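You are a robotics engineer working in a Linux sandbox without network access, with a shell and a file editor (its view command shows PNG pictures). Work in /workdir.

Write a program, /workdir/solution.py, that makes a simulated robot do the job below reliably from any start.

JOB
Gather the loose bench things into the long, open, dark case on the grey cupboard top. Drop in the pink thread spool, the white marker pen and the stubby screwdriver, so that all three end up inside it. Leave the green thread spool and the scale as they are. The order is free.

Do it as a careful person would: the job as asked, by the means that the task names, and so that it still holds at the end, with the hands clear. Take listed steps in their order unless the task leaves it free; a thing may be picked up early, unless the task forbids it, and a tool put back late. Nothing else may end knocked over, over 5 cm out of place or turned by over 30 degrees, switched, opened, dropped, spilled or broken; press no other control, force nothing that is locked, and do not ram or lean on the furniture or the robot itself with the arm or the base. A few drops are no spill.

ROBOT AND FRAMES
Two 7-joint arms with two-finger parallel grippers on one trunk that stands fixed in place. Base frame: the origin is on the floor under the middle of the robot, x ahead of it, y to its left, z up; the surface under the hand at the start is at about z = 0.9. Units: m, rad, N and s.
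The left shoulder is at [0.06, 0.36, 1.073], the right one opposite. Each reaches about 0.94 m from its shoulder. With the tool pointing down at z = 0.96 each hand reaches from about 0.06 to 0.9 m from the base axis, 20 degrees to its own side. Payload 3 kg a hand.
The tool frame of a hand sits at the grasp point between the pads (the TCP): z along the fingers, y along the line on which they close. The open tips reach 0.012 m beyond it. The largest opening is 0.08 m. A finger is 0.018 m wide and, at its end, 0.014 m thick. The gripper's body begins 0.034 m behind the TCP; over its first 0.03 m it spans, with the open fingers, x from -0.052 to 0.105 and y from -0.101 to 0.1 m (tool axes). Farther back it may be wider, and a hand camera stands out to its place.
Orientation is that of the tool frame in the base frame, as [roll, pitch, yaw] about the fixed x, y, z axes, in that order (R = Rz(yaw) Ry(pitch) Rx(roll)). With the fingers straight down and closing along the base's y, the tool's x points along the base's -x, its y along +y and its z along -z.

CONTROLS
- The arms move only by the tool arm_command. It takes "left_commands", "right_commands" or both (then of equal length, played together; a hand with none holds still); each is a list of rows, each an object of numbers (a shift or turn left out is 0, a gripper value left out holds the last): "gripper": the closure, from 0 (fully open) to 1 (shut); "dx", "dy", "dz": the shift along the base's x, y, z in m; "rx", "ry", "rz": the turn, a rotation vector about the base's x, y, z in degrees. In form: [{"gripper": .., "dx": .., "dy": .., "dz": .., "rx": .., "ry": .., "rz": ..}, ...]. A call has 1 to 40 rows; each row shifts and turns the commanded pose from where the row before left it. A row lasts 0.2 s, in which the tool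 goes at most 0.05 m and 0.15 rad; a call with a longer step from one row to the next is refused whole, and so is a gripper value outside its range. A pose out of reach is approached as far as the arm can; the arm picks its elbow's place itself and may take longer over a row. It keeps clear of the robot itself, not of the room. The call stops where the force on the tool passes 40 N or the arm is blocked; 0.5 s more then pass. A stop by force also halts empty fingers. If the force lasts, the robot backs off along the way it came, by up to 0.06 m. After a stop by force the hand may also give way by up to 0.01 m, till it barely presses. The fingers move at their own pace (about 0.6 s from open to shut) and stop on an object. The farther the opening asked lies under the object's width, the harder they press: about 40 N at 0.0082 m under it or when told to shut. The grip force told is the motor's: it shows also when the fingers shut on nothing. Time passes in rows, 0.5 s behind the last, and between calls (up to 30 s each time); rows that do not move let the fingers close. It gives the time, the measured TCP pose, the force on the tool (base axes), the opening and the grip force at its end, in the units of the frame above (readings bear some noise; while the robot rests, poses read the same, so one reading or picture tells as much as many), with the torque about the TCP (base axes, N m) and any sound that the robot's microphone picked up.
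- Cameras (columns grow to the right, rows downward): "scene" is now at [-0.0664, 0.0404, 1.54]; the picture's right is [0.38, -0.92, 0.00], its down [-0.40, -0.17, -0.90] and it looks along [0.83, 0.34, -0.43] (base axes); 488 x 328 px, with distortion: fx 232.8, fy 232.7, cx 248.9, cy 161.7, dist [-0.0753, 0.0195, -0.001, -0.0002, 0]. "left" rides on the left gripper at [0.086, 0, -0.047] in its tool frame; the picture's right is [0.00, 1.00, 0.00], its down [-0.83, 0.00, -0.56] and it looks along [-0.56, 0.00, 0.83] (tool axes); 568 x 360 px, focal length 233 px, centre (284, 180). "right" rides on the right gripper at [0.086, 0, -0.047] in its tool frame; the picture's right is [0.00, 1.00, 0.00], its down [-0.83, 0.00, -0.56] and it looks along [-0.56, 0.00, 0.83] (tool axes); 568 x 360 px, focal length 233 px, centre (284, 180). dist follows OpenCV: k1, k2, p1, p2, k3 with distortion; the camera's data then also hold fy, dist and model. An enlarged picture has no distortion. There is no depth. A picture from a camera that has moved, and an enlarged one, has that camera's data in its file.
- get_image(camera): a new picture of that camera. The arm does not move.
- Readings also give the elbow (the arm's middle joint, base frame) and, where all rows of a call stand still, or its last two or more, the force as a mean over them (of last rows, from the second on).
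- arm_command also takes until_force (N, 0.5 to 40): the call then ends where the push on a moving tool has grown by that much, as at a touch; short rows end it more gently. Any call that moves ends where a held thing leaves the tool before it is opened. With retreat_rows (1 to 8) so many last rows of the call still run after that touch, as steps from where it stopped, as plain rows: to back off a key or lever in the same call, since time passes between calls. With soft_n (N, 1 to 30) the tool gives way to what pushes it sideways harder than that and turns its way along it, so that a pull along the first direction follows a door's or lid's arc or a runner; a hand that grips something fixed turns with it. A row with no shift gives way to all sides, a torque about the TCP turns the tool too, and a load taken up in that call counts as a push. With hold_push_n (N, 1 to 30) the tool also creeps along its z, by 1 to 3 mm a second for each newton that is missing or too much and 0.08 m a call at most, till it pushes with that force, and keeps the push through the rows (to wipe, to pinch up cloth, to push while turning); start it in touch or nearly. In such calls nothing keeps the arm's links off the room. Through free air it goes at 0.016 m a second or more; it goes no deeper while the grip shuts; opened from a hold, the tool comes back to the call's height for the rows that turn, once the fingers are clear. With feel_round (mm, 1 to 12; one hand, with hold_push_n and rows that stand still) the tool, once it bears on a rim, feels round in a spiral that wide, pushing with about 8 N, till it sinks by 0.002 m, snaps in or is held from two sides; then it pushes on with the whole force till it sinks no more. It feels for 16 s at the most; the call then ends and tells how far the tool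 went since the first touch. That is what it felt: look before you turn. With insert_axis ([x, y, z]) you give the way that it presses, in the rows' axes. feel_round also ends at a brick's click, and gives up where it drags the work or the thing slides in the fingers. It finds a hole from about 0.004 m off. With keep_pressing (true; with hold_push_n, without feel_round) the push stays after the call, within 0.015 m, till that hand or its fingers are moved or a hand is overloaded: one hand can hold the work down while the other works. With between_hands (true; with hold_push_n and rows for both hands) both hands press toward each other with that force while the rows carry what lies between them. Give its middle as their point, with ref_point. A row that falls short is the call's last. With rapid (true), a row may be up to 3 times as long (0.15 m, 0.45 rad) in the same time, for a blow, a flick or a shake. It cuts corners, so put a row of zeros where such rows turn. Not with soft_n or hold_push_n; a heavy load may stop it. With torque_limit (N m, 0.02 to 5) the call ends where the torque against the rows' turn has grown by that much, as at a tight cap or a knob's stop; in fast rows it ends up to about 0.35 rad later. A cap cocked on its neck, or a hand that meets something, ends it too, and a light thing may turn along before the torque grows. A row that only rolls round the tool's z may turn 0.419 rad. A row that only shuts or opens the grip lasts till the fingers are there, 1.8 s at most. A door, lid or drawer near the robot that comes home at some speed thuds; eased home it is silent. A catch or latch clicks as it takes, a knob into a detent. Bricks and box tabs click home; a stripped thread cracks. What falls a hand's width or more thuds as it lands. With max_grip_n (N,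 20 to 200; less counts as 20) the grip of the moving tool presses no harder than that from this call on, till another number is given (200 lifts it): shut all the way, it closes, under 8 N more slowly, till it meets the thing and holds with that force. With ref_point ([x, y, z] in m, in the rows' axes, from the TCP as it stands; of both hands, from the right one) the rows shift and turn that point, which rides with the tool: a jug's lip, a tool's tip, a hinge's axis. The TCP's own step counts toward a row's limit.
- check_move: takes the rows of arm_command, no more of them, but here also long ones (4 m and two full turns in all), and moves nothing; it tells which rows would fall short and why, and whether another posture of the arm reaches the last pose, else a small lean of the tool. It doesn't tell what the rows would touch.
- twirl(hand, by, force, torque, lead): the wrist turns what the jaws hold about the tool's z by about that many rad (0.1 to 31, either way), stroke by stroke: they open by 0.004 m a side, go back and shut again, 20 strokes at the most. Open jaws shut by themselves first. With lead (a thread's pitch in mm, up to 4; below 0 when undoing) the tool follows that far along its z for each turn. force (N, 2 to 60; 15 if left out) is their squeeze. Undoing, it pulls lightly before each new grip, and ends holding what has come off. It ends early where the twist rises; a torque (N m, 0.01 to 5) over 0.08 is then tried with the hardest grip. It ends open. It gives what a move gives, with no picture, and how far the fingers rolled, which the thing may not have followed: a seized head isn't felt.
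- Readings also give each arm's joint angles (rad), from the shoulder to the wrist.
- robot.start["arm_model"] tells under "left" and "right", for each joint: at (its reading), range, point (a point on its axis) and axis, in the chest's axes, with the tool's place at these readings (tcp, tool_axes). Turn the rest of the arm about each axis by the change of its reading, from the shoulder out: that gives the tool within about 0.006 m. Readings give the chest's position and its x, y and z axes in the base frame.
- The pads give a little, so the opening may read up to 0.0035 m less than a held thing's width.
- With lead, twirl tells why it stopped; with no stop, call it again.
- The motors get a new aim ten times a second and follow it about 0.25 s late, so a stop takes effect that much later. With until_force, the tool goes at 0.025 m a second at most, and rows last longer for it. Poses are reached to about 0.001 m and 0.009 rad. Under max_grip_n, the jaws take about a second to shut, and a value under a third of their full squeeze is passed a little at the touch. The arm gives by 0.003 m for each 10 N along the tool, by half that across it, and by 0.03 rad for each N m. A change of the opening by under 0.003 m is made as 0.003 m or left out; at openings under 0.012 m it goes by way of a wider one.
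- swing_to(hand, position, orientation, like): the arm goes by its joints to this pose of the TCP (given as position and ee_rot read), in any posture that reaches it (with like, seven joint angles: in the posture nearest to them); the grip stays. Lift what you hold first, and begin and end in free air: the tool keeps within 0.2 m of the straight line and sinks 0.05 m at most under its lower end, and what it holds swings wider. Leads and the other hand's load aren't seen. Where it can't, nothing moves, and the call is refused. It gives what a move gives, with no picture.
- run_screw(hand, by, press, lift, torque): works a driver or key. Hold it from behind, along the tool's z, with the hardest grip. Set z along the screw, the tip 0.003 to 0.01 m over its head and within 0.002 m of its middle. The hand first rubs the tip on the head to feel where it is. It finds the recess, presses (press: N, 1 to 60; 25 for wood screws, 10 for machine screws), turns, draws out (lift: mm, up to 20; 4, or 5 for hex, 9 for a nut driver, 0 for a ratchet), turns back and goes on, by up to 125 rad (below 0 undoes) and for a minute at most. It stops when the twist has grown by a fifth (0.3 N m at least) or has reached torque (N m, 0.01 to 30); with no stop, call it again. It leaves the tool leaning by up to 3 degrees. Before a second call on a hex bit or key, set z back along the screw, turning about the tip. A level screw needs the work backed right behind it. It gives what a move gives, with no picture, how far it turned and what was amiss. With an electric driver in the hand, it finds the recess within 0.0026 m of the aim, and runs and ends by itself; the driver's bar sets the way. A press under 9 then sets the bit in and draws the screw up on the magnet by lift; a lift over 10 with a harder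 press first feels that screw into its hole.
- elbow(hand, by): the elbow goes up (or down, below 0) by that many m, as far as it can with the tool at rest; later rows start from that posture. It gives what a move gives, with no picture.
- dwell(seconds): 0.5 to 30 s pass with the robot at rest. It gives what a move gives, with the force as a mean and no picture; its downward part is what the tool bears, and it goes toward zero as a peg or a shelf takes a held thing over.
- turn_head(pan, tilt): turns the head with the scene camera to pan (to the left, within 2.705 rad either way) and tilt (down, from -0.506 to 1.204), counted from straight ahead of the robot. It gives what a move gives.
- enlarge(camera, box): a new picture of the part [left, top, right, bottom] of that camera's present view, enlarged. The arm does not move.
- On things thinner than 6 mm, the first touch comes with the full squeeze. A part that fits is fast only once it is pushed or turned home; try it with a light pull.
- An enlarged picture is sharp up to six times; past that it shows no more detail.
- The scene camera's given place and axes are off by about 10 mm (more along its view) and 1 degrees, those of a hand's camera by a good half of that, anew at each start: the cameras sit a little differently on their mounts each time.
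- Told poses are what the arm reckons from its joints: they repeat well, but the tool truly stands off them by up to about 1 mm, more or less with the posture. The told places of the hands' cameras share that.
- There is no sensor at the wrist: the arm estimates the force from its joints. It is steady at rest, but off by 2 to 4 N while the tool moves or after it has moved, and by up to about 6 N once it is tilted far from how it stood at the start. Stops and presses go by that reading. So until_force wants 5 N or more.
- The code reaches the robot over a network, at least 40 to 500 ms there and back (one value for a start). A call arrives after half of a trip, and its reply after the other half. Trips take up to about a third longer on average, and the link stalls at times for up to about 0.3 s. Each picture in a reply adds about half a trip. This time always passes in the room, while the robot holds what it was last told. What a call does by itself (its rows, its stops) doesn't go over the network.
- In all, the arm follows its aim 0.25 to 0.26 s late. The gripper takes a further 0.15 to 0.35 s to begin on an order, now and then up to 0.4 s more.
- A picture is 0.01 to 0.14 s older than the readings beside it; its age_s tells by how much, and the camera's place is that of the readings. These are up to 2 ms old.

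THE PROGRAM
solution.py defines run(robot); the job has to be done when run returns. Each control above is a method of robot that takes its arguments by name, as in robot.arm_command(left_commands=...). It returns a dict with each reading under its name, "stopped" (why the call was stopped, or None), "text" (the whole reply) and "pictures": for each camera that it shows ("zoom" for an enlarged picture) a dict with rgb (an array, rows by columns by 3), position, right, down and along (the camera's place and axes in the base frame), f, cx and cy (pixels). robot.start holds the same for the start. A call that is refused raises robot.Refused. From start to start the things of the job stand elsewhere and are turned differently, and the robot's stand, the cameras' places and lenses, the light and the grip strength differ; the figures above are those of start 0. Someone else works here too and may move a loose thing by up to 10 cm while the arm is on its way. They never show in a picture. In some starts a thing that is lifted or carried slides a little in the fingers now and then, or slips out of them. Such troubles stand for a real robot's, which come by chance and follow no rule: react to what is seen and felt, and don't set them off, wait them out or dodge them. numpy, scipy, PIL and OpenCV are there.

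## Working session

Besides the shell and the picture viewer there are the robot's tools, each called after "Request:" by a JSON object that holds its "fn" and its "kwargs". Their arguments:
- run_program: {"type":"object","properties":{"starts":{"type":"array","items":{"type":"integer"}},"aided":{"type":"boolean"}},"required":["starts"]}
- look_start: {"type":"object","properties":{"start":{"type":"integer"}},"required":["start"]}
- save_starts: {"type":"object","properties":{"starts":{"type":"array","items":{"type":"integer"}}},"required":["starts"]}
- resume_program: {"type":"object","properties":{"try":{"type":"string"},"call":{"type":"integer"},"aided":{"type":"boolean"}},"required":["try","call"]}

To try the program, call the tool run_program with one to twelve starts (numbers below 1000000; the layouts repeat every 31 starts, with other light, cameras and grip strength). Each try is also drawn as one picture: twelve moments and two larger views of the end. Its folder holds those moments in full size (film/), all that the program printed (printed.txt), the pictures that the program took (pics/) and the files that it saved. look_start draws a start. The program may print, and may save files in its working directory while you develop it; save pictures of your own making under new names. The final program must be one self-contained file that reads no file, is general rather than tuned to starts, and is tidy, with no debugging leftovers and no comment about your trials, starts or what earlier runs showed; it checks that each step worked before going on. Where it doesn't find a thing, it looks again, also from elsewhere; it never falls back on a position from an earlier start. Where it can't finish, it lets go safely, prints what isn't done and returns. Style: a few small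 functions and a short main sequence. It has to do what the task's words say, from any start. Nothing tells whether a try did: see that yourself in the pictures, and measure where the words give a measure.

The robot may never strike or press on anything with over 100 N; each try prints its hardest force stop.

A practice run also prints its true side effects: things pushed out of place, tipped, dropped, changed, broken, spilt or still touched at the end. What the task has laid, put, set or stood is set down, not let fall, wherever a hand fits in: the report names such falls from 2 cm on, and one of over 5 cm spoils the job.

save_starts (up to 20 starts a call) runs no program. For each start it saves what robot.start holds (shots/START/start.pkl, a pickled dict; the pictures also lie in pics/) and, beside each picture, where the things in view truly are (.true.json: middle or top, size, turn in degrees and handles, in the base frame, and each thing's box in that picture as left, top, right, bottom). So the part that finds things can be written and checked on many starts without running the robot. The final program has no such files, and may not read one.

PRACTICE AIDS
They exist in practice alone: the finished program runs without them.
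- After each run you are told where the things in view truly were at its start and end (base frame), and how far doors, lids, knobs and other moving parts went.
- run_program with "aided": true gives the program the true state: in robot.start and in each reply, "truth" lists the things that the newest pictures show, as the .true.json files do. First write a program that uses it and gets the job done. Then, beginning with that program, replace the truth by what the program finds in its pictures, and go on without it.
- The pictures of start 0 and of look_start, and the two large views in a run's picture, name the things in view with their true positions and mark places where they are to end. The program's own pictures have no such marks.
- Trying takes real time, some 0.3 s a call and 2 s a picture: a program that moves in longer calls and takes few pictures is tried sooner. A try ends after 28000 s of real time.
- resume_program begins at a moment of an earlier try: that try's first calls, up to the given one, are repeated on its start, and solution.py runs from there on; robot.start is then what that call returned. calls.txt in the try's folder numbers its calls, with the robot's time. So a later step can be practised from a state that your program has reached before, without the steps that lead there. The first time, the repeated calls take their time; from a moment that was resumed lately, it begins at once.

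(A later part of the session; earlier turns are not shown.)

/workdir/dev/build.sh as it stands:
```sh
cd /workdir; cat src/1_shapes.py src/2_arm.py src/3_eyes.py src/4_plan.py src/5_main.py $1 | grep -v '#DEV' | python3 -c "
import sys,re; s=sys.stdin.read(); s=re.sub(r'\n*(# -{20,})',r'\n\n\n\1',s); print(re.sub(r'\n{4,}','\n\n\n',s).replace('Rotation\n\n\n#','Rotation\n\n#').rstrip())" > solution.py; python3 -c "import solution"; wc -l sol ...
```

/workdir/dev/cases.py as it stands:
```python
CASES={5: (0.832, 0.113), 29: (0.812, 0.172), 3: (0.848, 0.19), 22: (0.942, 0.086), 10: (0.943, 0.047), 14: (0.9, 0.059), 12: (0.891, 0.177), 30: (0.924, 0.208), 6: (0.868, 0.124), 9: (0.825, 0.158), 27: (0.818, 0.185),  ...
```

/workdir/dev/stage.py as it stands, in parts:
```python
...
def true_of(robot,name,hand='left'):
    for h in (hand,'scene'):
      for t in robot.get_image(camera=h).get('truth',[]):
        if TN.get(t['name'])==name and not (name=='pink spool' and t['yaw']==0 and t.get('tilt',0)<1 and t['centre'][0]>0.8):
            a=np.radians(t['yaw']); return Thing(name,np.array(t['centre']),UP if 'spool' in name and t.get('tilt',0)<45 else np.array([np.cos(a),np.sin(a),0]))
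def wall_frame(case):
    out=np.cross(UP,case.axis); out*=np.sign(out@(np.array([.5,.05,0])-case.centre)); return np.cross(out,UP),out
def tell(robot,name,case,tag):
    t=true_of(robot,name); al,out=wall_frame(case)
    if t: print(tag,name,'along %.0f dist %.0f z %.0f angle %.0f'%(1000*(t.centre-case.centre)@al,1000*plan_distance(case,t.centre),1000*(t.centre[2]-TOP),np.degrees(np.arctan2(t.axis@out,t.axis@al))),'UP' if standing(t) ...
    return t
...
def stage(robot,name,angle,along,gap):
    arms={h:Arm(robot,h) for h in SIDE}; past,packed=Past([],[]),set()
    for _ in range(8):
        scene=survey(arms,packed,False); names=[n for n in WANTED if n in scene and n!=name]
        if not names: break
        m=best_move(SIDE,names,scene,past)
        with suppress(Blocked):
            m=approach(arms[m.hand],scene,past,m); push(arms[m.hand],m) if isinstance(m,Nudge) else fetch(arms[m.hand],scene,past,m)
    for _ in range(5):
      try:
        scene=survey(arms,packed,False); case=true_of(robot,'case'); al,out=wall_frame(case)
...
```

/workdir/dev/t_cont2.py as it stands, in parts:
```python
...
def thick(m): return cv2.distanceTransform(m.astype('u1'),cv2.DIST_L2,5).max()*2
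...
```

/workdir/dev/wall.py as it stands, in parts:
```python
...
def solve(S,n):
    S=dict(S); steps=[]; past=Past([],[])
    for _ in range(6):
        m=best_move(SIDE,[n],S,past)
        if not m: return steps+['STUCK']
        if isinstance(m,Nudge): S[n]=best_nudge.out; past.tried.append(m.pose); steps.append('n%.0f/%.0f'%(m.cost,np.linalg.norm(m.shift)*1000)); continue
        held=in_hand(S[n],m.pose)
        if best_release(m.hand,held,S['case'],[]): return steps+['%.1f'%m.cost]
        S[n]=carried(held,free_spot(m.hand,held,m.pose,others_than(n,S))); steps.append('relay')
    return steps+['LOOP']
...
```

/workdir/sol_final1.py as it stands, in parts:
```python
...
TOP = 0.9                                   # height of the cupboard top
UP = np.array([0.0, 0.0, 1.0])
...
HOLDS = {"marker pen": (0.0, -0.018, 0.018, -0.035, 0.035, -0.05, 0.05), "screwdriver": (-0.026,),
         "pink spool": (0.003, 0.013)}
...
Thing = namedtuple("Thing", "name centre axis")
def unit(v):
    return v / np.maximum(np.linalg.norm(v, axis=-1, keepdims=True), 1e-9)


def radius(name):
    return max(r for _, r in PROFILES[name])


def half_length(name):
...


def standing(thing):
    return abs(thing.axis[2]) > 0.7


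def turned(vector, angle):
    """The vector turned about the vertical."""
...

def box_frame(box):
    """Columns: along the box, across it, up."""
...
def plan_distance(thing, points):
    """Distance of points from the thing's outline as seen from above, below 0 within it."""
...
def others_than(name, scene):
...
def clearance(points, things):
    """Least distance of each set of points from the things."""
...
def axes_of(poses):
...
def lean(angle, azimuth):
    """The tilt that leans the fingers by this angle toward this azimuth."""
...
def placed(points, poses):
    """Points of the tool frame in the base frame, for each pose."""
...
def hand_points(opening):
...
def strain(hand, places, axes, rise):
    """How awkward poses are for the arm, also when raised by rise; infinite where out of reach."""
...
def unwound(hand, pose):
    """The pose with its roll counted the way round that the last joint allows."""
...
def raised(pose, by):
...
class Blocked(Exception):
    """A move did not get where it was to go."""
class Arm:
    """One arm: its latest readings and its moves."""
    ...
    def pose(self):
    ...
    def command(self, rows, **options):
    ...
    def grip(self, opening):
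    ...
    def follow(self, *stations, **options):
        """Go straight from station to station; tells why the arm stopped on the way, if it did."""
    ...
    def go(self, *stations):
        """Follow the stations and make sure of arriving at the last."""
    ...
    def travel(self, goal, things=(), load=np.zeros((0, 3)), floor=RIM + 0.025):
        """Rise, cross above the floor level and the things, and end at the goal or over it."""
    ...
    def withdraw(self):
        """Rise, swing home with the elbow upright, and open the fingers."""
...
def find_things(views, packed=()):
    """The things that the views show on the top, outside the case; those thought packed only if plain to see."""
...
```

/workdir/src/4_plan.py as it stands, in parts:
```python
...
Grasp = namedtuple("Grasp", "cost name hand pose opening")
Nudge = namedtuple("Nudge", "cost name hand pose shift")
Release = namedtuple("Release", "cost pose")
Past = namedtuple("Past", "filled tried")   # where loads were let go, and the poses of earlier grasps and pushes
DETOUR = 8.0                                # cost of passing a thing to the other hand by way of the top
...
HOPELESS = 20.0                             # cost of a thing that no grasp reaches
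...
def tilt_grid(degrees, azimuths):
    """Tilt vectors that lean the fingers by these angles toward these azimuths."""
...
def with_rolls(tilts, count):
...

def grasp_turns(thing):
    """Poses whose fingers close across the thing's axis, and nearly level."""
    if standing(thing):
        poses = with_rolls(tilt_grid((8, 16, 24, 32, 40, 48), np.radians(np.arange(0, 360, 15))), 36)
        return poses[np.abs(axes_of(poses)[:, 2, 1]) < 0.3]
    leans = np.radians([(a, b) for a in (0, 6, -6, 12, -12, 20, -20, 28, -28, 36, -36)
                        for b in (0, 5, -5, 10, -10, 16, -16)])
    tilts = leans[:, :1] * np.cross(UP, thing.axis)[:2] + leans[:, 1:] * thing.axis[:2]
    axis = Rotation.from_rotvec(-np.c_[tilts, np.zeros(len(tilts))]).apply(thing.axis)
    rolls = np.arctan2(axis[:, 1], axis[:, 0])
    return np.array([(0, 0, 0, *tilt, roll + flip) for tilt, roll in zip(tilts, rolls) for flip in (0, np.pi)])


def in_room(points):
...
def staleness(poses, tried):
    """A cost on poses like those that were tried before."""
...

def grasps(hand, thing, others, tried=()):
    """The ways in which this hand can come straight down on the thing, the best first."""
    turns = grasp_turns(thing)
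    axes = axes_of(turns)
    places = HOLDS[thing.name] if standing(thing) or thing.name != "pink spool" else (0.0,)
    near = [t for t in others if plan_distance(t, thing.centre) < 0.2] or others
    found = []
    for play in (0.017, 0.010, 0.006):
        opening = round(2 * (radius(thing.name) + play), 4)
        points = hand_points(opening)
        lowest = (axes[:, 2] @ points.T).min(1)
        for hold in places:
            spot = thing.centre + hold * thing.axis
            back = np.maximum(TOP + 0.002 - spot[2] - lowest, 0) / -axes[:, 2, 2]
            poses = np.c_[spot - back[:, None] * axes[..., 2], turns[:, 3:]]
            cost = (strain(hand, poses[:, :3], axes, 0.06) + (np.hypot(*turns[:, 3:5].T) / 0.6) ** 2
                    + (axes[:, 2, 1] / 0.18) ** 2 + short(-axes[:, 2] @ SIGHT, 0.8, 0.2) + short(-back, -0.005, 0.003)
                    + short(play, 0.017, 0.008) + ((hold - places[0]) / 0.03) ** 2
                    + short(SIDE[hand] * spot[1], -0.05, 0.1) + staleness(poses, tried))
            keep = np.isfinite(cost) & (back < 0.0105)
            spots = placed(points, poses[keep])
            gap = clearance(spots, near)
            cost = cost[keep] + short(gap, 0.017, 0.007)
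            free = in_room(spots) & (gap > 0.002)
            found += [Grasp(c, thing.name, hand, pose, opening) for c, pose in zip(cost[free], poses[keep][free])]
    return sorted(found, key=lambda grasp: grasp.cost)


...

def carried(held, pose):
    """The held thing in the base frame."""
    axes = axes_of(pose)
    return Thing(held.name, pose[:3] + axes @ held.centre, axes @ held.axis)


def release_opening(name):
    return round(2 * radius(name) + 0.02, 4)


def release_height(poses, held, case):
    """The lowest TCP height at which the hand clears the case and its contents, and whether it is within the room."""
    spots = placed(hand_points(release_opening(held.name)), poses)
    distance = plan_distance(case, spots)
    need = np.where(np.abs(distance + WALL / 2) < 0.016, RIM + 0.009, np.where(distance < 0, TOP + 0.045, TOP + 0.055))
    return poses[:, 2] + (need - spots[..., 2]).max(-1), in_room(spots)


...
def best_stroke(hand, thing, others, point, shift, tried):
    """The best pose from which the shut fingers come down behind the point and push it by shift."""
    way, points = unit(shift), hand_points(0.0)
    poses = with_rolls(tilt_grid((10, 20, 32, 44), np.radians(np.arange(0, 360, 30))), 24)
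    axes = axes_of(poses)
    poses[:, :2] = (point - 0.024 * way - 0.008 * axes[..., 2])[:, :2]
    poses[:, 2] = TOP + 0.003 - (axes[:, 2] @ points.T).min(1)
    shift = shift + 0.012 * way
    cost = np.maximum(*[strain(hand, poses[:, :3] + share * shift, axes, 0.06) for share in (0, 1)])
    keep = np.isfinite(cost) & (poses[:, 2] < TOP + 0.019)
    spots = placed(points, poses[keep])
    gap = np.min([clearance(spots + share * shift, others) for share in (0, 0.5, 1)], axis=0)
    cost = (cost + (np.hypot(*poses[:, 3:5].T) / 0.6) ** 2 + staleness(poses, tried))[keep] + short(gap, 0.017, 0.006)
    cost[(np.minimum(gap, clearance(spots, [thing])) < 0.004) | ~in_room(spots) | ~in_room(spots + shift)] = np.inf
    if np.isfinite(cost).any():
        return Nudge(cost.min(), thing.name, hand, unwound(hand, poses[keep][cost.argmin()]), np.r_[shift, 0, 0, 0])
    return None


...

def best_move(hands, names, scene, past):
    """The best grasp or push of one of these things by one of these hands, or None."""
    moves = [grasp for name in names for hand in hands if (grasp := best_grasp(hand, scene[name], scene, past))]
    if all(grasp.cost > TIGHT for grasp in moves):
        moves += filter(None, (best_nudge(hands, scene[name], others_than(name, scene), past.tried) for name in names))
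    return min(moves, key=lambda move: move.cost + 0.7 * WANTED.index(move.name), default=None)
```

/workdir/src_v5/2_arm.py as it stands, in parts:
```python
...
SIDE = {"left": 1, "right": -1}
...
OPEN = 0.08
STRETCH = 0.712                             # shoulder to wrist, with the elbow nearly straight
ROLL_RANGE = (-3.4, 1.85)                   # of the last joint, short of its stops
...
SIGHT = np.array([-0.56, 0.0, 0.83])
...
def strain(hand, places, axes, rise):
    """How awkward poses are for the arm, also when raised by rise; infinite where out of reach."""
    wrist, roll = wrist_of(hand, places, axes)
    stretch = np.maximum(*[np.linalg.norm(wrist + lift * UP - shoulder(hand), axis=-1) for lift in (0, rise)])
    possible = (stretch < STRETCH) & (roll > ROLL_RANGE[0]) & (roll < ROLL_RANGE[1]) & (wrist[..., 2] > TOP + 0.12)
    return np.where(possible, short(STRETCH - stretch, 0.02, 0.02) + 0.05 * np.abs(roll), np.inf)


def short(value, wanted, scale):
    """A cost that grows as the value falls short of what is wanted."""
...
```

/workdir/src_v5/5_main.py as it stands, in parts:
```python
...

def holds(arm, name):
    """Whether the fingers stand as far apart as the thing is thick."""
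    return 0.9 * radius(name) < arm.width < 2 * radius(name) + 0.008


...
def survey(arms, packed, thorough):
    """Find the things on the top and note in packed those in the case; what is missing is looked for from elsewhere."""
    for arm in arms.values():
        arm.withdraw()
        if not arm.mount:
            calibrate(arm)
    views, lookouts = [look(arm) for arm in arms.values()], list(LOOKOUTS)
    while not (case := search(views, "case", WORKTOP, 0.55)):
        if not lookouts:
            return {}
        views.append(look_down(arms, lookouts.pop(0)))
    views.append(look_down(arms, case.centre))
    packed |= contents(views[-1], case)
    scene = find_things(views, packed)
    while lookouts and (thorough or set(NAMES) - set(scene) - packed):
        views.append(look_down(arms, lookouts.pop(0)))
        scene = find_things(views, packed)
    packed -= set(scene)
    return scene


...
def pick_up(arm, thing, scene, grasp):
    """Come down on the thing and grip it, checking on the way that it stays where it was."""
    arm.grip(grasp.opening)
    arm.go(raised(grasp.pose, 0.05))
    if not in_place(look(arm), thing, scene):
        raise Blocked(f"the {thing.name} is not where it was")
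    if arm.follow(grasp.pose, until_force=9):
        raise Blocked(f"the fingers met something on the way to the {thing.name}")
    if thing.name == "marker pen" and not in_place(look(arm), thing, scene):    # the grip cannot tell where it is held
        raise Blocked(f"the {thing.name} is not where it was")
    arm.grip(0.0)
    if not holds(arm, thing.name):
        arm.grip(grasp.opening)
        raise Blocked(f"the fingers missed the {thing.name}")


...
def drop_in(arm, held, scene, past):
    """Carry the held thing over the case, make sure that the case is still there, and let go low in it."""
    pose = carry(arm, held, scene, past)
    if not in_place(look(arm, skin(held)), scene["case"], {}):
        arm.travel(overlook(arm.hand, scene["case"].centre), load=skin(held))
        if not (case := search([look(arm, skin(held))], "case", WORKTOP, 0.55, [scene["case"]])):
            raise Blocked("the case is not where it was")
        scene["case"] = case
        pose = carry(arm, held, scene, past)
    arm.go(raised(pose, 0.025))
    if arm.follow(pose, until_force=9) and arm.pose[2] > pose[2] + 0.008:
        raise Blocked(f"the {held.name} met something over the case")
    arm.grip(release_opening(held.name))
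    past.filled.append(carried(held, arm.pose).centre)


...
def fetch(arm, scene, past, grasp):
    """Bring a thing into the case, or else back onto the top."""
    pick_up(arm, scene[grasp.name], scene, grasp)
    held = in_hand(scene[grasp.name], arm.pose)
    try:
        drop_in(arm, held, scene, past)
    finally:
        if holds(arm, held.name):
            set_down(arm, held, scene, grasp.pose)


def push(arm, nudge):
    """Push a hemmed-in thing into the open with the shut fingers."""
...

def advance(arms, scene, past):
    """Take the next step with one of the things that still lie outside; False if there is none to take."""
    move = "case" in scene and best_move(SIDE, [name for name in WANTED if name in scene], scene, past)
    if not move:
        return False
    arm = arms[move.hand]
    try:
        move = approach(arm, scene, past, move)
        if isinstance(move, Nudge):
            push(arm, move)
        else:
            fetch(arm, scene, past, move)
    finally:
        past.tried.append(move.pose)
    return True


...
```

Request:
{"fn": "resume_program", "kwargs": {"try": "016_start5", "call": 92, "aided": true}}

```text
start 5: the program ran to its end; ended at 285 s after 35 calls; force stops 0; side effects: none; picture: runs/017_start5/film.png
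truly, at the start (base frame, m): thread spool middle [0.557, -0.021, 0.921], turned -143.0 degrees; black case of eyelet boxes middle [0.832, 0.113, 0.943], turned -93.0 degrees; marker pen middle [0.643, -0.078, 0.909], turned 92.0 degrees; stubby screwdriver middle [0.563, 0.182, 0.916], turned 129.0 degrees; kitchen scale tare button middle [0.584, -0.335, 0.919], slid to -0.0 (shut 0.0, open 0.002); kitchen scale middle [0.67, -0.28, 0.909], turned -90.0 degrees
truly, at the end (base frame, m): thread spool middle [0.834, 0.129, 0.918], turned 43.0 degrees; black case of eyelet boxes middle [0.833, 0.113, 0.943], turned -93.0 degrees; marker pen middle [0.764, 0.15, 0.908], turned 78.0 degrees; stubby screwdriver middle [0.85, 0.032, 0.92], turned -76.0 degrees
truly, parts that move: kitchen scale tare button slides from 0 (shut) to 2 (open) mm: -0 at the start, -0 to -0 on the way, -0 at the end; packing cupboard door turns from 0 (shut) to 108 (open) degrees: 0 at the start, 0 to 0 on the way, 0 at the end
before marker pen along -30 dist 12 z 8 angle -0 
gap 0.0062462120245875274 wrist (array([0.5655835 , 0.07003989, 1.02244055]), np.float64(-2.3102028920684954))
None [-0.2, 0.7, 0.8] [0.2971, 0.2329, 1.2579]
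None [0.2, -1.1, 1.4]
slant 0.50 marker pen along -3 dist 13 z 8 angle -4 
gap 0.0062462120245875274 wrist (array([0.56307079, 0.09468448, 1.02043375]), np.float64(-2.3547717291464085))
None [0.9, 2.4, 1.2] [0.2911, 0.234, 1.2659]
None [0.0, 2.1, 1.2]
slant 0.80 marker pen along 18 dist 17 z 8 angle -7 
gap 0.013203147667816877 wrist (array([0.55478473, 0.11537093, 1.01899338]), np.float64(-2.388018172081193))
None [-0.1, 1.4, 1.4] [0.2849, 0.237, 1.275]
None [-0.7, 0.7, 0.7]
slant 1.00 marker pen along 33 dist 18 z 8 angle -9
```

```bash
cd /workdir; cat > dev/exp2.py <<'E'
def facing2(out,tilt,flip):
    h=np.arctan2(-out[1],-out[0]); return np.r_[0,0,0,lean(tilt,h),h+flip]
def drag(robot,arm,name,case,tilt,flip,mode,ahead=0.004,length=0.04):
    t=true_of(robot,name); al,out=wall_frame(case); r=radius(name)
    point=t.centre+HOLDS[name][0]*t.axis; point[2]=TOP+r
    p=facing2(out,np.radians(tilt),flip); ax=axes_of(p); down=unit(np.cross(al,ax[:,2])); down*=np.sign(down@out)
    p[:3]=point-(r+0.012)*ax[:,2]-ahead*down
    while clearance(placed(hand_points(0.0),raised(p,-0.003)),[case])<0.004: p[:3]+=0.001*down
    p=unwound(arm.hand,p)
    print('off',(p[:3]-point)@down,'strain',strain(arm.hand,p[:3],ax,0.05))
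    arm.grip(0.0); arm.travel(raised(p,0.1)); arm.go(raised(p,0.012))
    print(arm.follow(raised(p,-0.004),until_force=5),arm.reply[arm.hand+'_wrist_force'],'z off %.1f'%(1000*(arm.pose[2]-p[2])))
    way=unit(out+down); p1=arm.pose
    if mode=='hold':
        n=int(length/0.003); print(arm.command([dict(zip(('dx','dy','dz'),(0.003*way).tolist()))]*n,hold_push_n=5))
    else:
        print(arm.follow(p1+np.r_[length*way-0.001*UP,0,0,0],until_force=12))
    print(arm.reply[arm.hand+'_wrist_force'],'moved',np.round(1000*np.array([(arm.pose-p1)[:3]@out,(arm.pose-p1)[2]])))
    arm.go(raised(arm.pose,0.1)); tell(robot,name,case,mode)
def run(robot):
    arm=Arm(robot,'left'); case=true_of(robot,'case'); al,out=wall_frame(case)
    name=min(('marker pen','screwdriver'),key=lambda n:-plan_distance(case,true_of(robot,n).centre)); tell(robot,name,case,'before')
    if name=='marker pen':
        drag(robot,arm,name,case,45,np.pi,'pos',length=0.028); drag(robot,arm,name,case,45,np.pi,'pos',length=0.028); drag(robot,arm,name,case,25,0,'pos',length=0.035);  drag(robot,arm,name,case,25,0,'hold',length=0.035)
    else:
        drag(robot,arm,name,case,30,0,'pos'); drag(robot,arm,name,case,30,0,'pos'); drag(robot,arm,name,case,30,0,'hold')
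    arm.withdraw()
E
sh dev/build.sh "dev/cases.py dev/stage.py dev/exp2.py"
```

```text
1173 solution.py
```

Request:
{"fn": "resume_program", "kwargs": {"try": "016_start5", "call": 92, "aided": true}}

```text
start 5: the program ran to its end; ended at 292 s after 40 calls; force stops 0; side effects: none; picture: runs/018_start5/film.png
truly, at the start (base frame, m): thread spool middle [0.557, -0.021, 0.921], turned -143.0 degrees; black case of eyelet boxes middle [0.832, 0.113, 0.943], turned -93.0 degrees; marker pen middle [0.643, -0.078, 0.909], turned 92.0 degrees; stubby screwdriver middle [0.563, 0.182, 0.916], turned 129.0 degrees; kitchen scale tare button middle [0.584, -0.335, 0.919], slid to -0.0 (shut 0.0, open 0.002); kitchen scale middle [0.67, -0.28, 0.909], turned -90.0 degrees
truly, at the end (base frame, m): black case of eyelet boxes middle [0.833, 0.113, 0.943], turned -93.0 degrees; marker pen middle [0.769, 0.086, 0.908], turned 87.0 degrees; stubby screwdriver middle [0.85, 0.032, 0.92], turned -76.0 degrees
truly, parts that move: kitchen scale tare button slides from 0 (shut) to 2 (open) mm: -0 at the start, -0 to -0 on the way, -0 at the end
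before marker pen along -30 dist 12 z 8 angle -0 
off -0.003999999999999996 strain 0.12457328326079656
stopped in row 1 (left hand): the force on the tool changed by as much as was asked; the commanded pose now lies on the row's line, as far along as the tool got [0.5, 1.8, 0.4] z off -0.5
None
[0.3, 1.3, 1.4] moved [ 26. -11.]
pos marker pen along -30 dist 11 z 8 angle -0 
off -0.003999999999999996 strain 0.12462336772562253
stopped in row 1 (left hand): the force on the tool changed by as much as was asked; the commanded pose now lies on the row's line, as far along as the tool got [0.1, 1.0, 1.6] z off -0.7
None
[0.3, 1.3, 0.5] moved [ 25. -11.]
pos marker pen along -30 dist 10 z 8 angle -0 
off 0.017000000000000088 strain 0.021602055059906467
None [-0.3, 0.4, 1.5] z off -3.8
stopped in row 2 (left hand): the force on the tool changed by as much as was asked; the commanded pose now lies on the row's line, as far along as the tool got
[-1.1, 2.6, 4.3] moved [17. -2.]
pos marker pen along -30 dist 10 z 8 angle -0 
off 0.017000000000000088 strain 0.021602055059906467
None [-1.3, 1.0, 1.9] z off -4.4
None
[12.9, 2.2, 16.4] moved [24. -1.]
hold marker pen along -30 dist 10 z 8 angle -0
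```

Request:
{"fn": "resume_program", "kwargs": {"try": "016_start10", "call": 88, "aided": true}}

```text
start 10: the program ran to its end; ended at 341 s after 32 calls; force stops 0; side effects: none; picture: runs/019_start10/film.png
truly, at the start (base frame, m): thread spool middle [0.555, 0.051, 0.921], turned 132.0 degrees; black case of eyelet boxes middle [0.943, 0.047, 0.943], turned -93.0 degrees; marker pen middle [0.567, -0.029, 0.909], turned -163.0 degrees; stubby screwdriver middle [0.698, -0.103, 0.916], turned -25.0 degrees; kitchen scale middle [0.67, -0.28, 0.909], turned -90.0 degrees; kitchen scale tare button middle [0.584, -0.335, 0.919], slid to -0.0 (shut 0.0, open 0.002); thread spool middle [0.86, -0.229, 0.921], turned 0.0 degrees
truly, at the end (base frame, m): thread spool middle [0.555, 0.051, 0.921], turned 132.0 degrees; black case of eyelet boxes middle [0.944, 0.047, 0.943], turned -93.0 degrees; stubby screwdriver middle [0.854, 0.064, 0.914], turned -90.0 degrees
truly, parts that move: kitchen scale tare button slides from 0 (shut) to 2 (open) mm: -0 at the start, -0 to -0 on the way, -0 at the end; packing cupboard door turns from 0 (shut) to 108 (open) degrees: 0 at the start, 0 to 0 on the way, 0 at the end
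before screwdriver along 17 dist 14 z 10 angle -171 
off -0.0040000000000000105 strain 0.018775317262810523
stopped in row 1 (left hand): the force on the tool changed by as much as was asked; the commanded pose now lies on the row's line, as far along as the tool got [0.9, 1.3, 0.5] z off -0.6
None
[2.1, 1.4, 0.4] moved [ 39. -12.]
pos screwdriver along 17 dist 14 z 10 angle -170 
off -0.0040000000000000105 strain 0.018791446225824716
stopped in row 1 (left hand): the force on the tool changed by as much as was asked; the commanded pose now lies on the row's line, as far along as the tool got [1.1, 0.6, 1.0] z off -1.0
None
[1.6, 0.9, 0.7] moved [ 38. -11.]
pos screwdriver along 17 dist 14 z 10 angle -171 
off -0.0040000000000000105 strain 0.018775317262810523
None [0.7, 2.2, 3.0] z off -1.6
None
[-1.5, 0.6, 5.5] moved [38. -9.]
hold screwdriver along 12 dist 38 z 14 angle -177
```

```bash
cd /workdir; python3 - <<'E'
p='dev/exp2.py'; s=open(p).read()
s=s.replace("""    print(arm.follow(raised(p,-0.004),until_force=5)""","""    print(arm.follow(raised(p,0.003),until_force=9)""")
s=s.replace("arm.command([dict(zip","arm.command([{}]*3+[dict(zip")
s=s.replace("""drag(robot,arm,name,case,45,np.pi,'pos',length=0.028); drag(robot,arm,name,case,45,np.pi,'pos',length=0.028); drag(robot,arm,name,case,25,0,'pos',length=0.035);  drag(robot,arm,name,case,25,0,'hold',length=0.035)""",
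"""drag(robot,arm,name,case,45,np.pi,'hold',length=0.03); drag(robot,arm,name,case,45,np.pi,'hold',length=0.03); drag(robot,arm,name,case,40,np.pi,'hold',length=0.035)""")
s=s.replace("drag(robot,arm,name,case,30,0,'pos'); drag(robot,arm,name,case,30,0,'pos'); drag(robot,arm,name,case,30,0,'hold')","drag(robot,arm,name,case,30,0,'hold'); drag(robot,arm,name,case,25,0,'hold'); drag(robot,arm,name,case,25,0,'hold')")
open(p,'w').write(s)
E
sh dev/build.sh "dev/cases.py dev/stage.py dev/exp2.py"
```

```text
1173 solution.py
```

Request:
{"fn": "resume_program", "kwargs": {"try": "016_start5", "call": 92, "aided": true}}

```text
start 5: the program ran to its end; ended at 282 s after 33 calls; force stops 0; side effects: none; picture: runs/020_start5/film.png
truly, at the start (base frame, m): thread spool middle [0.557, -0.021, 0.921], turned -143.0 degrees; black case of eyelet boxes middle [0.832, 0.113, 0.943], turned -93.0 degrees; marker pen middle [0.643, -0.078, 0.909], turned 92.0 degrees; stubby screwdriver middle [0.563, 0.182, 0.916], turned 129.0 degrees; kitchen scale tare button middle [0.584, -0.335, 0.919], slid to -0.0 (shut 0.0, open 0.002); kitchen scale middle [0.67, -0.28, 0.909], turned -90.0 degrees
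truly, at the end (base frame, m): thread spool middle [0.834, 0.129, 0.918], turned 43.0 degrees; black case of eyelet boxes middle [0.833, 0.113, 0.943], turned -93.0 degrees; marker pen middle [0.745, 0.086, 0.908], turned 88.0 degrees; stubby screwdriver middle [0.85, 0.032, 0.92], turned -76.0 degrees
truly, parts that move: kitchen scale tare button slides from 0 (shut) to 2 (open) mm: -0 at the start, -0 to -0 on the way, -0 at the end
before marker pen along -30 dist 12 z 8 angle -0 
off -0.003999999999999996 strain 0.12457328326079656
None [0.2, 0.6, 0.9] z off 2.7
None
[7.3, 0.9, 8.6] moved [ 16. -14.]
hold marker pen along -32 dist 14 z 9 angle -0 
off -0.003999999999999996 strain 0.12436925438036445
None [0.7, 1.2, 0.6] z off 3.0
None
[4.8, 1.5, 7.5] moved [ 19. -15.]
hold marker pen along -31 dist 21 z 10 angle -0 
off -0.004000000000000026 strain 0.12823842267897026
None [0.0, 2.9, 1.3] z off 3.7
None
[2.5, 1.8, 4.9] moved [ 25. -16.]
hold marker pen along -32 dist 34 z 8 angle 1
```

Request:
{"fn": "resume_program", "kwargs": {"try": "016_start10", "call": 88, "aided": true}}

```text
start 10: the program crashed; ended at 299 s after 3 calls; force stops 0; side effects: none; picture: runs/021_start10/film.png
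truly, at the start (base frame, m): thread spool middle [0.555, 0.051, 0.921], turned 132.0 degrees; black case of eyelet boxes middle [0.943, 0.047, 0.943], turned -93.0 degrees; marker pen middle [0.567, -0.029, 0.909], turned -163.0 degrees; stubby screwdriver middle [0.698, -0.103, 0.916], turned -25.0 degrees; kitchen scale middle [0.67, -0.28, 0.909], turned -90.0 degrees; kitchen scale tare button middle [0.584, -0.335, 0.919], slid to -0.0 (shut 0.0, open 0.002); thread spool middle [0.86, -0.229, 0.921], turned 0.0 degrees
truly, at the end (base frame, m): thread spool middle [0.555, 0.051, 0.921], turned 132.0 degrees; black case of eyelet boxes middle [0.944, 0.047, 0.943], turned -93.0 degrees; stubby screwdriver middle [0.878, 0.067, 0.91], turned -84.0 degrees
truly, parts that move: kitchen scale tare button slides from 0 (shut) to 2 (open) mm: -0 at the start, -0 to -0 on the way, -0 at the end
Traceback (most recent call last):
  File "solution.py", line 1168, in run
    name=min(('marker pen','screwdriver'),key=lambda n:-plan_distance(case,true_of(robot,n).centre)); tell(robot,name,case,'before')
  File "solution.py", line 1168, in <lambda>
    name=min(('marker pen','screwdriver'),key=lambda n:-plan_distance(case,true_of(robot,n).centre)); tell(robot,name,case,'before')
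                                                                           ^^^^^^^^^^^^^^^^^^^^^^^
AttributeError: 'NoneType' object has no attribute 'centre'
```

```bash
cd /workdir; python3 - <<'E'
def edit(p,*pairs):
    s=open(p).read()
    for a,b in pairs:
        assert s.count(a)==1,(p,a,s.count(a)); s=s.replace(a,b)
    open(p,'w').write(s)
edit('src/2_arm.py',('''    possible = (stretch < STRETCH) & (roll > ROLL_RANGE[0]) & (roll < ROLL_RANGE[1]) & (wrist[..., 2] > TOP + 0.12)
    return np.where(possible, short(STRETCH - stretch, 0.02, 0.02) + 0.05 * np.abs(roll), np.inf)
''','''    possible = (stretch < STRETCH) & (roll > ROLL_RANGE[0]) & (roll < ROLL_RANGE[1]) & (wrist[..., 2] > TOP + 0.1)
    cost = short(STRETCH - stretch, 0.02, 0.02) + short(wrist[..., 2], TOP + 0.12, 0.015) + 0.05 * np.abs(roll)
    return np.where(possible, cost, np.inf)
'''))
s=open('src/4_plan.py').read()
a=s.index('def grasps('); b=s.index('def carried(')
s=s[:a]+'''def grasp_styles(thing, others):
    """Sets of poses about the thing, each with its opening and its costs; the last set is for things by the case."""
    styles = [(grasp_turns(thing), round(2 * (radius(thing.name) + play), 4), short(play, 0.017, 0.008))
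              for play in (0.017, 0.010, 0.006)]
    poses = along_walls(others)
    slant = np.abs(axes_of(poses)[..., 1] @ thing.axis)
    fitting = (slant < 0.5) | (half_length(thing.name) < 0.03)
    return styles + [(poses[fitting], OPEN, (3 + 2 * slant + np.hypot(*poses[:, :2].T) / 0.005)[fitting])]


def grasps(hand, thing, others, tried=()):
    """The ways in which this hand can come straight down on the thing, the best first."""
    places = HOLDS[thing.name] if standing(thing) or thing.name != "pink spool" else (0.0,)
    near = [t for t in others if plan_distance(t, thing.centre) < 0.2] or others
    found = []
    for (turns, opening, style_cost), hold in product(grasp_styles(thing, others), places):
        axes, points, spot = axes_of(turns), hand_points(opening), thing.centre + hold * thing.axis
        back = np.maximum(TOP + 0.002 - spot[2] - (axes[:, 2] @ points.T).min(1), 0) / -axes[:, 2, 2]
        poses = np.c_[turns[:, :3] + spot - back[:, None] * axes[..., 2], turns[:, 3:]]
        cost = (strain(hand, poses[:, :3], axes, 0.06) + (np.hypot(*turns[:, 3:5].T) / 0.6) ** 2
                + (axes[:, 2, 1] / 0.18) ** 2 + short(-axes[:, 2] @ SIGHT, 0.8, 0.2) + short(-back, -0.005, 0.003)
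                + style_cost + ((hold - places[0]) / 0.03) ** 2
                + short(SIDE[hand] * spot[1], -0.05, 0.1) + staleness(poses, tried))
        keep = np.isfinite(cost) & (back < 0.0105)
        spots = placed(points, poses[keep])
        gap = clearance(spots, near)
        cost = cost[keep] + short(gap, 0.017, 0.007)
        free = in_room(spots) & (gap > 0.002)
        found += [Grasp(c, thing.name, hand, pose, opening) for c, pose in zip(cost[free], poses[keep][free])]
    return sorted(found, key=lambda grasp: grasp.cost)


def in_hand(thing, pose):
    """The thing in the tool frame; a long one is turned square to the pads as they close."""
    axes = axes_of(pose)
    centre, axis = (thing.centre - pose[:3]) @ axes, thing.axis @ axes
    square = unit(axis * (1, 0, 1)) if half_length(thing.name) > 0.03 else axis
    return Thing(thing.name, centre + centre @ axis * (square - axis), square)


'''+s[b:]
open('src/4_plan.py','w').write(s)
edit('src/4_plan.py',
('''Nudge = namedtuple("Nudge", "cost name hand pose shift")
''','''Nudge = namedtuple("Nudge", "cost name hand pose shift")
Roll = namedtuple("Roll", "cost name hand pose shift")
'''),
('''def grasp_turns(thing):''','''def along_walls(things):
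    """Poses that get close to a wall of the case: they close along it, lean toward it, and may stand off a little."""
    case = next(thing for thing in things if thing.name == "case")
    sides = np.arctan2(case.axis[1], case.axis[0]) + np.pi / 2 * np.arange(4)
    return np.array([(*turned([-off, 0, 0], side), *lean(np.radians(tilt), side), side + flip) for side, tilt, flip, off
                     in product(sides, (15, 26, 33, 39, 45), (0, np.pi), (0, 0.004, 0.008, 0.012))])


def grasp_turns(thing):'''),
('''def release_opening(name):
    return round(2 * radius(name) + 0.02, 4)
''','''def girth(held):
    """How far apart the held thing keeps the fingers."""
    slant = 0.0 if abs(held.axis[1]) < 0.3 else abs(held.axis[1])
    return 2 * (radius(held.name) * np.sqrt(1 - min(slant, 1) ** 2) + half_length(held.name) * slant)


def release_opening(held):
    return round(girth(held) + 0.02, 3)
'''),
("hand_points(release_opening(held.name))","hand_points(release_opening(held))"),
('''    poses = with_rolls(tilt_grid((10, 20, 32, 44), np.radians(np.arange(0, 360, 30))), 24)
    axes = axes_of(poses)
    poses[:, :2] = (point''','''    poses = np.vstack([with_rolls(tilt_grid((10, 20, 32, 44), np.radians(np.arange(0, 360, 30))), 24),
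                       along_walls(others)])
    axes, aside = axes_of(poses), np.hypot(*poses[:, :2].T)
    poses[:, :2] += (point'''),
('''poses[:, :3] + share * shift, axes, 0.06) for share in (0, 1)])
''','''poses[:, :3] + share * shift, axes, 0.06) for share in (0, 1)]) + aside / 0.004
'''),
('''def best_move(''','''def best_roll(hand, thing, others, tried):
    """The best way to roll a thing off the case's wall, with the shut fingers bearing lightly on it from above."""
    spot, poses, points = thing.centre + HOLDS[thing.name][0] * thing.axis, along_walls(others), hand_points(0.0)
    axes, aside = axes_of(poses), np.hypot(*poses[:, :2].T)
    poses[:, :3] += spot - (radius(thing.name) + 0.012) * axes[..., 2]
    shifts = -0.04 * unit(axes[..., 2] + UP) * 0
    away = -unit(axes[..., 2] * (1, 1, 0))
    tilt = np.hypot(*poses[:, 3:5].T)
    shifts = 0.04 * (away - np.tan(tilt / 2)[:, None] * UP)
    spots = placed(points, poses)
    gap = np.min([clearance(spots + share * shifts[:, None], others) for share in (0, 0.5, 1)], axis=0)
    gain = [min(plan_distance(t, spot + 0.02 * way) - plan_distance(t, spot) for t in others[:1]) for way in away]
    cost = strain(hand, poses[:, :3], axes, 0.06) + aside / 0.003 + short(gap, 0.017, 0.007) + staleness(poses, tried)
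    cost[(gap < 0.003) | (np.array(gain) < 0.014) | ~in_room(spots) | ((axes[:, 2] @ points.T).min(1) < -0.016)] = np.inf
    best = cost.argmin()
    if standing(thing) or np.isinf(cost[best]):
        return None
    return Roll(HOPELESS + cost[best], thing.name, hand, unwound(hand, poses[best]), np.r_[shifts[best], 0, 0, 0])


def best_move('''),
('''for name in names))
    return min(moves''','''for name in names))
        moves += filter(None, (best_roll(hand, scene[name], others_than(name, scene), past.tried)
                               for name in names for hand in hands))
    return min(moves'''))
edit('dev/wall.py',('''        held=in_hand(S[n],m.pose)''','''        if isinstance(m,Roll): S[n]=S[n]._replace(centre=S[n].centre+0.015*unit(m.shift[:3]*(1,1,0))); past.tried.append(m.pose); steps.append('r%.0f'%m.cost); continue
        held=in_hand(S[n],m.pose)'''),('range(6)','range(8)'))
E
cd dev; time sh both.sh wall.py 0
```

```text
2 marker pen dist 32 angle 17 along -16 [85.7  5.6] r20 r21 r21 n-4/62 3.2
6 marker pen dist 25 angle 8 along 23 [79.7 16.2] r23 r23 n-2/62 4.0
6 screwdriver dist 28 angle 4 along -22 [82.7 19.6] r20 r22 r23 n5/37 n3/37 5.4
8 screwdriver dist 57 angle 86 along -42 [89.6 -1.6] STUCK
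10 screwdriver dist 40 angle 24 along 137 [84.4 -8.5] r20 n-4/62 7.8
12 marker pen dist 17 angle 3 along 96 [77.5 20.4] r21 r21 n2/37 11.9
12 screwdriver dist 30 angle 27 along -15 [83.9 11.2] r20 r20 r21 11.9
18 screwdriver dist 32 angle 8 along 62 [86.  13.3] r20 n4/87 n9/87 4.2
20 marker pen dist 35 angle 16 along 72 [84.2 25.1] r20 r20 n-7/62 3.4
22 screwdriver dist 30 angle 32 along -107 [85.9 -2.1] r20 r20 14.2
24 marker pen dist 28 angle 9 along -29 [84.3 14.6] r20 r20 n-4/62 5.0
26 screwdriver dist 31 angle 27 along -15 [88.3  6.8] STUCK
30 screwdriver dist 29 angle 19 along 23 [86.8 27.1] r20 r22 n6/37 14.8
[(('marker pen', 'ok0'), 8), (('marker pen', 'ok1'), 3), (('marker pen', 'ok3'), 4), (('marker pen', 'ok4'), 1), (('pink spool', 'ok0'), 15), (('pink spool', 'ok1'), 1), (('screwdriver', 'STUCK'), 2), (('screwdriver', 'ok0'), 5), (('screwdriver', 'ok1'), 3), (('screwdriver', 'ok2'), 2), (('screwdriver', 'ok3'), 3), (('screwdriver', 'ok5'), 1)] 80s
1 marker pen dist 13 angle 0 along -25 [89.6 12. ] r21 r22 r21 n8/87 n3/87 relay 4.8
7 pink spool dist 32 angle 24 along 26 [87.5 -0.9] STUCK
11 screwdriver dist 50 angle 43 along -17 [84.7 18.6] r20 r22 n1/62 4.2
13 screwdriver dist 36 angle 29 along -14 [87.4  8. ] r20 r22 r21 11.6
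21 marker pen dist 49 angle 37 along 7 [86.3 15.4] r20 r20 n2/62 7.4
21 screwdriver dist 43 angle 33 along 102 [77.1 12.8] r20 n-4/62 4.7
23 screwdriver dist 30 angle 79 along 185 [71.6 15.3] r20 n0/62 6.0
25 screwdriver dist 22 angle 2 along 22 [81.8  0.7] r20 r22 r23 r24 n-7/62 4.8
29 marker pen dist 39 angle 25 along -36 [71.4 16.2] r20 r20 n-8/62 2.3
29 screwdriver dist 44 angle 47 along -10 [71.7 18.8] r20 n-5/62 4.4
[(('marker pen', 'ok0'), 9), (('marker pen', 'ok1'), 3), (('marker pen', 'ok3'), 2), (('marker pen', 'ok6'), 1), (('pink spool', 'STUCK'), 1), (('pink spool', 'ok0'), 14), (('screwdriver', 'ok0'), 6), (('screwdriver', 'ok1'), 3), (('screwdriver', 'ok2'), 3), (('screwdriver', 'ok3'), 2), (('screwdriver', 'ok5'), 1)] 88s
real	1m29.131s
user	2m43.120s
sys	0m3.655s
```

```bash
cd /workdir; cat > dev/ed.py <<'E'
def edit(p,*pairs):
    s=open(p).read()
    for a,b in pairs:
        assert s.count(a)==1,(p,a,s.count(a)); s=s.replace(a,b)
    open(p,'w').write(s)
def between(p,a,b,new):
    s=open(p).read(); i=s.index(a); j=s.index(b,i); open(p,'w').write(s[:i]+new+s[j:])
E
python3 - <<'E'
import sys; sys.path.insert(0,'dev')
from ed import *
between('src/4_plan.py','def best_roll(','def best_move(','''def best_roll(hand, thing, case, others, tried):
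    """The best way to roll a lying thing off the case's wall, with the shut fingers bearing on it from above."""
    spot, poses, points = thing.centre + HOLDS[thing.name][0] * thing.axis, along_walls(others), hand_points(0.0)
    axes, aside = axes_of(poses), np.hypot(*poses[:, :2].T)
    poses[:, :3] += spot - (radius(thing.name) + 0.014) * axes[..., 2]
    shifts = -0.04 * unit(axes[..., 2] * (1, 1, 0)) - 0.02 * np.hypot(*poses[:, 3:5].T)[:, None] * UP
    spots = placed(points, poses)
    gap = np.min([clearance(spots + share * shifts[:, None], others) for share in (0, 0.5, 1)], axis=0)
    cost = strain(hand, poses[:, :3], axes, 0.06) + aside / 0.003 + short(gap, 0.017, 0.007) + staleness(poses, tried)
    useful = plan_distance(case, spot + shifts) > plan_distance(case, spot) + 0.028
    cost[~useful | (gap < 0.003) | ~in_room(spots) | ((axes[:, 2] @ points.T).min(1) < -0.016)] = np.inf
    if standing(thing) or plan_distance(case, spot) > 0.08 or np.isinf(cost.min()):
        return None
    best = cost.argmin()
    return Roll(HOPELESS + cost[best], thing.name, hand, unwound(hand, poses[best]), np.r_[shifts[best], 0, 0, 0])


''')
edit('src/4_plan.py',("best_roll(hand, scene[name], others_than","best_roll(hand, scene[name], scene[\"case\"], others_than"),
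('''    slant = 0.0 if abs(held.axis[1]) < 0.3 else abs(held.axis[1])
    return 2 * (radius(held.name) * np.sqrt(1 - min(slant, 1) ** 2) + half_length(held.name) * slant)
''','''    return 2 * (radius(held.name) * np.hypot(*held.axis[::2]) + half_length(held.name) * abs(held.axis[1]))
'''))
edit('src/5_main.py',('''def holds(arm, name):
    """Whether the fingers stand as far apart as the thing is thick."""
    return 0.9 * radius(name) < arm.width < 2 * radius(name) + 0.008
''','''def holds(arm, held):
    """Whether the fingers stand as far apart as the thing is thick."""
    return 0.9 * radius(held.name) < arm.width < girth(held) + 0.008
'''),
("holds(arm, thing.name)","holds(arm, in_hand(thing, arm.pose))"),
("holds(arm, held.name)","holds(arm, held)"),
('''    arm.grip(release_opening(held.name))
    past''','''    arm.grip(release_opening(held))
    past'''),
("arm.grip(release_opening(held.name))","arm.grip(release_opening(held))"),
('''    scene = find_things(views, packed)
    while''','''    scene = find_things(views, packed)
    lookouts = sorted(tuple(case.centre + side * box_frame(case)[:, 1])[:2] for side in (0.07, -0.07)) + lookouts
    while'''),
('''def advance(''','''def roll_off(arm, move):
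    """Roll a thing off the case's wall under a light touch of the shut fingers."""
    arm.grip(0.0)
    arm.go(raised(move.pose, 0.04))
    if arm.follow(move.pose, until_force=9) and arm.pose[2] > move.pose[2] + 0.012:
        raise Blocked(f"the fingers met something above the {move.name}")
    arm.follow(*(arm.pose + share * move.shift for share in np.linspace(-0.2, 1, 17).clip(0)), hold_push_n=5)


def advance('''),
('''            push(arm, move)
''','''            push(arm, move)
        elif isinstance(move, Roll):
            roll_off(arm, move)
'''))
E
cat > dev/tracer.py <<'E'
_bm=best_move
def best_move(hands,names,scene,past):
    m=_bm(hands,names,scene,past)
    if m:
        t=scene[m.name]; c=scene['case']
        print(' ','S' if len(hands)>1 else ' a',type(m).__name__,m.name,m.hand,'cost %.1f'%m.cost,'at',np.round(t.centre*1000).astype(int).tolist(),'yaw %.0f'%np.degrees(np.arctan2(t.axis[1],t.axis[0])),'dist %.0f'%(1000*plan_distance(c,t.centre)),'tilt %.0f'%np.degrees(np.hypot(*m.pose[3:5])),'roll %.0f'%np.degrees(m.pose[5]))
    return m
E
sh dev/build.sh "dev/tracer.py dev/logger.py"
```

```text
1160 solution.py
```

Request:
{"fn": "resume_program", "kwargs": {"try": "016_start10", "call": 88, "aided": true}}

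```text
start 10: the program ran to its end; ended at 740 s after 149 calls; force stops 0; side effects: none; picture: runs/022_start10/film.png
truly, at the start (base frame, m): thread spool middle [0.555, 0.051, 0.921], turned 132.0 degrees; black case of eyelet boxes middle [0.943, 0.047, 0.943], turned -93.0 degrees; marker pen middle [0.567, -0.029, 0.909], turned -163.0 degrees; stubby screwdriver middle [0.698, -0.103, 0.916], turned -25.0 degrees; kitchen scale middle [0.67, -0.28, 0.909], turned -90.0 degrees; kitchen scale tare button middle [0.584, -0.335, 0.919], slid to -0.0 (shut 0.0, open 0.002); thread spool middle [0.86, -0.229, 0.921], turned 0.0 degrees
truly, at the end (base frame, m): thread spool middle [0.93, 0.123, 0.918], turned 50.0 degrees; black case of eyelet boxes middle [0.944, 0.047, 0.943], turned -93.0 degrees; marker pen middle [0.968, 0.101, 0.912], turned 87.0 degrees; stubby screwdriver middle [0.913, 0.078, 0.921], turned 89.0 degrees
truly, parts that move: kitchen scale tare button slides from 0 (shut) to 2 (open) mm: -0 at the start, -0 to -0 on the way, -0 at the end; packing cupboard door turns from 0 (shut) to 108 (open) degrees: 0 at the start, 0 to 0 on the way, 0 at the end
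  S Grasp pink spool left cost 4.4 at [555, 50, 922] yaw 0 dist 337 tilt 0 roll -30
   a Grasp pink spool left cost 4.4 at [554, 50, 922] yaw 0 dist 337 tilt 0 roll -30
  S Roll screwdriver left cost 20.1 at [883, 109, 918] yaw 76 dist 12 tilt 45 roll -184
   a Roll screwdriver left cost 20.1 at [880, 66, 912] yaw -87 dist 13 tilt 45 roll -184
  S Roll screwdriver left cost 20.0 at [868, 69, 912] yaw -60 dist 26 tilt 26 roll -4
   a Roll screwdriver left cost 20.0 at [857, 68, 918] yaw -65 dist 36 tilt 26 roll -4
  S Roll screwdriver left cost 21.1 at [844, 62, 918] yaw -99 dist 49 tilt 26 roll -183
   a Roll screwdriver left cost 21.1 at [846, 63, 912] yaw -98 dist 47 tilt 26 roll -183
  S Roll screwdriver right cost 21.3 at [831, 63, 918] yaw -97 dist 61 tilt 45 roll 176
   a Roll screwdriver right cost 21.3 at [834, 66, 918] yaw -93 dist 59 tilt 45 roll 176
  S Roll screwdriver left cost 21.8 at [818, 62, 918] yaw -104 dist 74 tilt 26 roll -4
   a Nudge screwdriver left cost -7.0 at [816, 62, 912] yaw -98 dist 76 tilt 20 roll -15
   a Nudge screwdriver left cost -6.9 at [816, 61, 912] yaw -98 dist 76 tilt 20 roll -15
  S Grasp screwdriver left cost 8.6 at [811, 64, 918] yaw -159 dist 82 tilt 36 roll -159
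   a Grasp screwdriver left cost 7.9 at [811, 65, 912] yaw -162 dist 82 tilt 20 roll 18
   a Grasp screwdriver left cost 8.1 at [807, 64, 918] yaw -162 dist 86 tilt 21 roll 19
All three things are in the case.
```

Request:
{"fn": "resume_program", "kwargs": {"try": "015_start121", "call": 96, "aided": true}}

```text
start 121: the program ran to its end; ended at 312 s after 35 calls; force stops 0; side effects: none; picture: runs/023_start121/film.png
truly, at the start (base frame, m): thread spool middle [0.865, -0.218, 0.921], turned -98.0 degrees; black case of eyelet boxes middle [0.803, 0.095, 0.943], turned 170.0 degrees; marker pen middle [0.625, -0.046, 0.909], turned 158.0 degrees; stubby screwdriver middle [0.623, 0.254, 0.916], turned 158.0 degrees; kitchen scale tare button middle [0.584, -0.285, 0.919], slid to -0.0 (shut 0.0, open 0.002); kitchen scale middle [0.67, -0.23, 0.909], turned -90.0 degrees
truly, at the end (base frame, m): thread spool middle [0.68, 0.097, 0.918], turned -125.0 degrees; black case of eyelet boxes middle [0.803, 0.095, 0.943], turned 170.0 degrees; marker pen middle [0.764, 0.105, 0.913], turned 152.0 degrees; stubby screwdriver middle [0.834, 0.081, 0.925], turned 174.0 degrees
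truly, parts that move: kitchen scale tare button slides from 0 (shut) to 2 (open) mm: -0 at the start, -0 to -0 on the way, -0 at the end; packing cupboard door turns from 0 (shut) to 108 (open) degrees: 0 at the start, 0 to 0 on the way, 0 at the end
  S Grasp pink spool right cost 8.3 at [725, 23, 914] yaw 133 dist 33 tilt 45 roll -100
   a Grasp pink spool right cost 8.1 at [728, 20, 914] yaw 125 dist 35 tilt 45 roll -100
All three things are in the case.
```

Request:
{"fn": "resume_program", "kwargs": {"try": "016_start5", "call": 92, "aided": true}}

```text
start 5: the program ran to its end; ended at 761 s after 168 calls; force stops 0; side effects: none; picture: runs/024_start5/film.png
truly, at the start (base frame, m): thread spool middle [0.557, -0.021, 0.921], turned -143.0 degrees; black case of eyelet boxes middle [0.832, 0.113, 0.943], turned -93.0 degrees; marker pen middle [0.643, -0.078, 0.909], turned 92.0 degrees; stubby screwdriver middle [0.563, 0.182, 0.916], turned 129.0 degrees; kitchen scale tare button middle [0.584, -0.335, 0.919], slid to -0.0 (shut 0.0, open 0.002); kitchen scale middle [0.67, -0.28, 0.909], turned -90.0 degrees
truly, at the end (base frame, m): thread spool middle [0.84, 0.135, 0.918], turned -136.0 degrees; black case of eyelet boxes middle [0.833, 0.113, 0.943], turned -93.0 degrees; marker pen middle [0.791, 0.034, 0.912], turned 87.0 degrees; stubby screwdriver middle [0.85, 0.032, 0.92], turned -76.0 degrees
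truly, parts that move: kitchen scale tare button slides from 0 (shut) to 2 (open) mm: -0 at the start, -0 to -0 on the way, -0 at the end
  S Nudge marker pen right cost 13.4 at [764, 87, 909] yaw 86 dist 17 tilt 45 roll 177
   a Nudge marker pen right cost 12.7 at [762, 87, 909] yaw 86 dist 18 tilt 45 roll 177
  S Nudge marker pen right cost 16.2 at [764, 85, 909] yaw 86 dist 16 tilt 45 roll 177
   a Roll marker pen right cost 20.4 at [765, 87, 909] yaw 86 dist 16 tilt 45 roll 177
   a Nudge marker pen right cost 15.0 at [762, 86, 909] yaw 86 dist 18 tilt 45 roll 177
   a Nudge marker pen right cost 15.5 at [762, 87, 909] yaw 87 dist 18 tilt 45 roll 177
  S Nudge marker pen right cost 5.9 at [763, 10, 909] yaw 89 dist 14 tilt 45 roll 177
   a Nudge marker pen right cost 12.4 at [761, 11, 909] yaw 90 dist 16 tilt 45 roll 177
  S Nudge marker pen right cost 7.5 at [763, -3, 909] yaw 87 dist 13 tilt 45 roll 177
   a Nudge marker pen right cost 7.5 at [763, -1, 909] yaw 87 dist 13 tilt 45 roll 177
  S Grasp marker pen right cost 4.3 at [759, -79, 909] yaw 87 dist 42 tilt 6 roll 87
   a Grasp marker pen right cost 4.2 at [758, -80, 909] yaw 88 dist 43 tilt 6 roll 88
Looking again: the right arm fell short: stopped in row 4 (right hand): the held thing left the tool; the commanded pose is now the measured one.
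  S Grasp marker pen right cost 6.2 at [756, -86, 909] yaw 87 dist 49 tilt 6 roll 87
   a Grasp marker pen right cost 6.1 at [755, -88, 909] yaw 88 dist 50 tilt 6 roll 88
Looking again: the right arm fell short: stopped in row 5 (right hand): the held thing left the tool; the commanded pose is now the measured one.
  S Grasp marker pen right cost 5.7 at [748, -103, 909] yaw 84 dist 65 tilt 20 roll -96
   a Grasp marker pen right cost 6.0 at [748, -100, 909] yaw 84 dist 63 tilt 20 roll -96
All three things are in the case.
```

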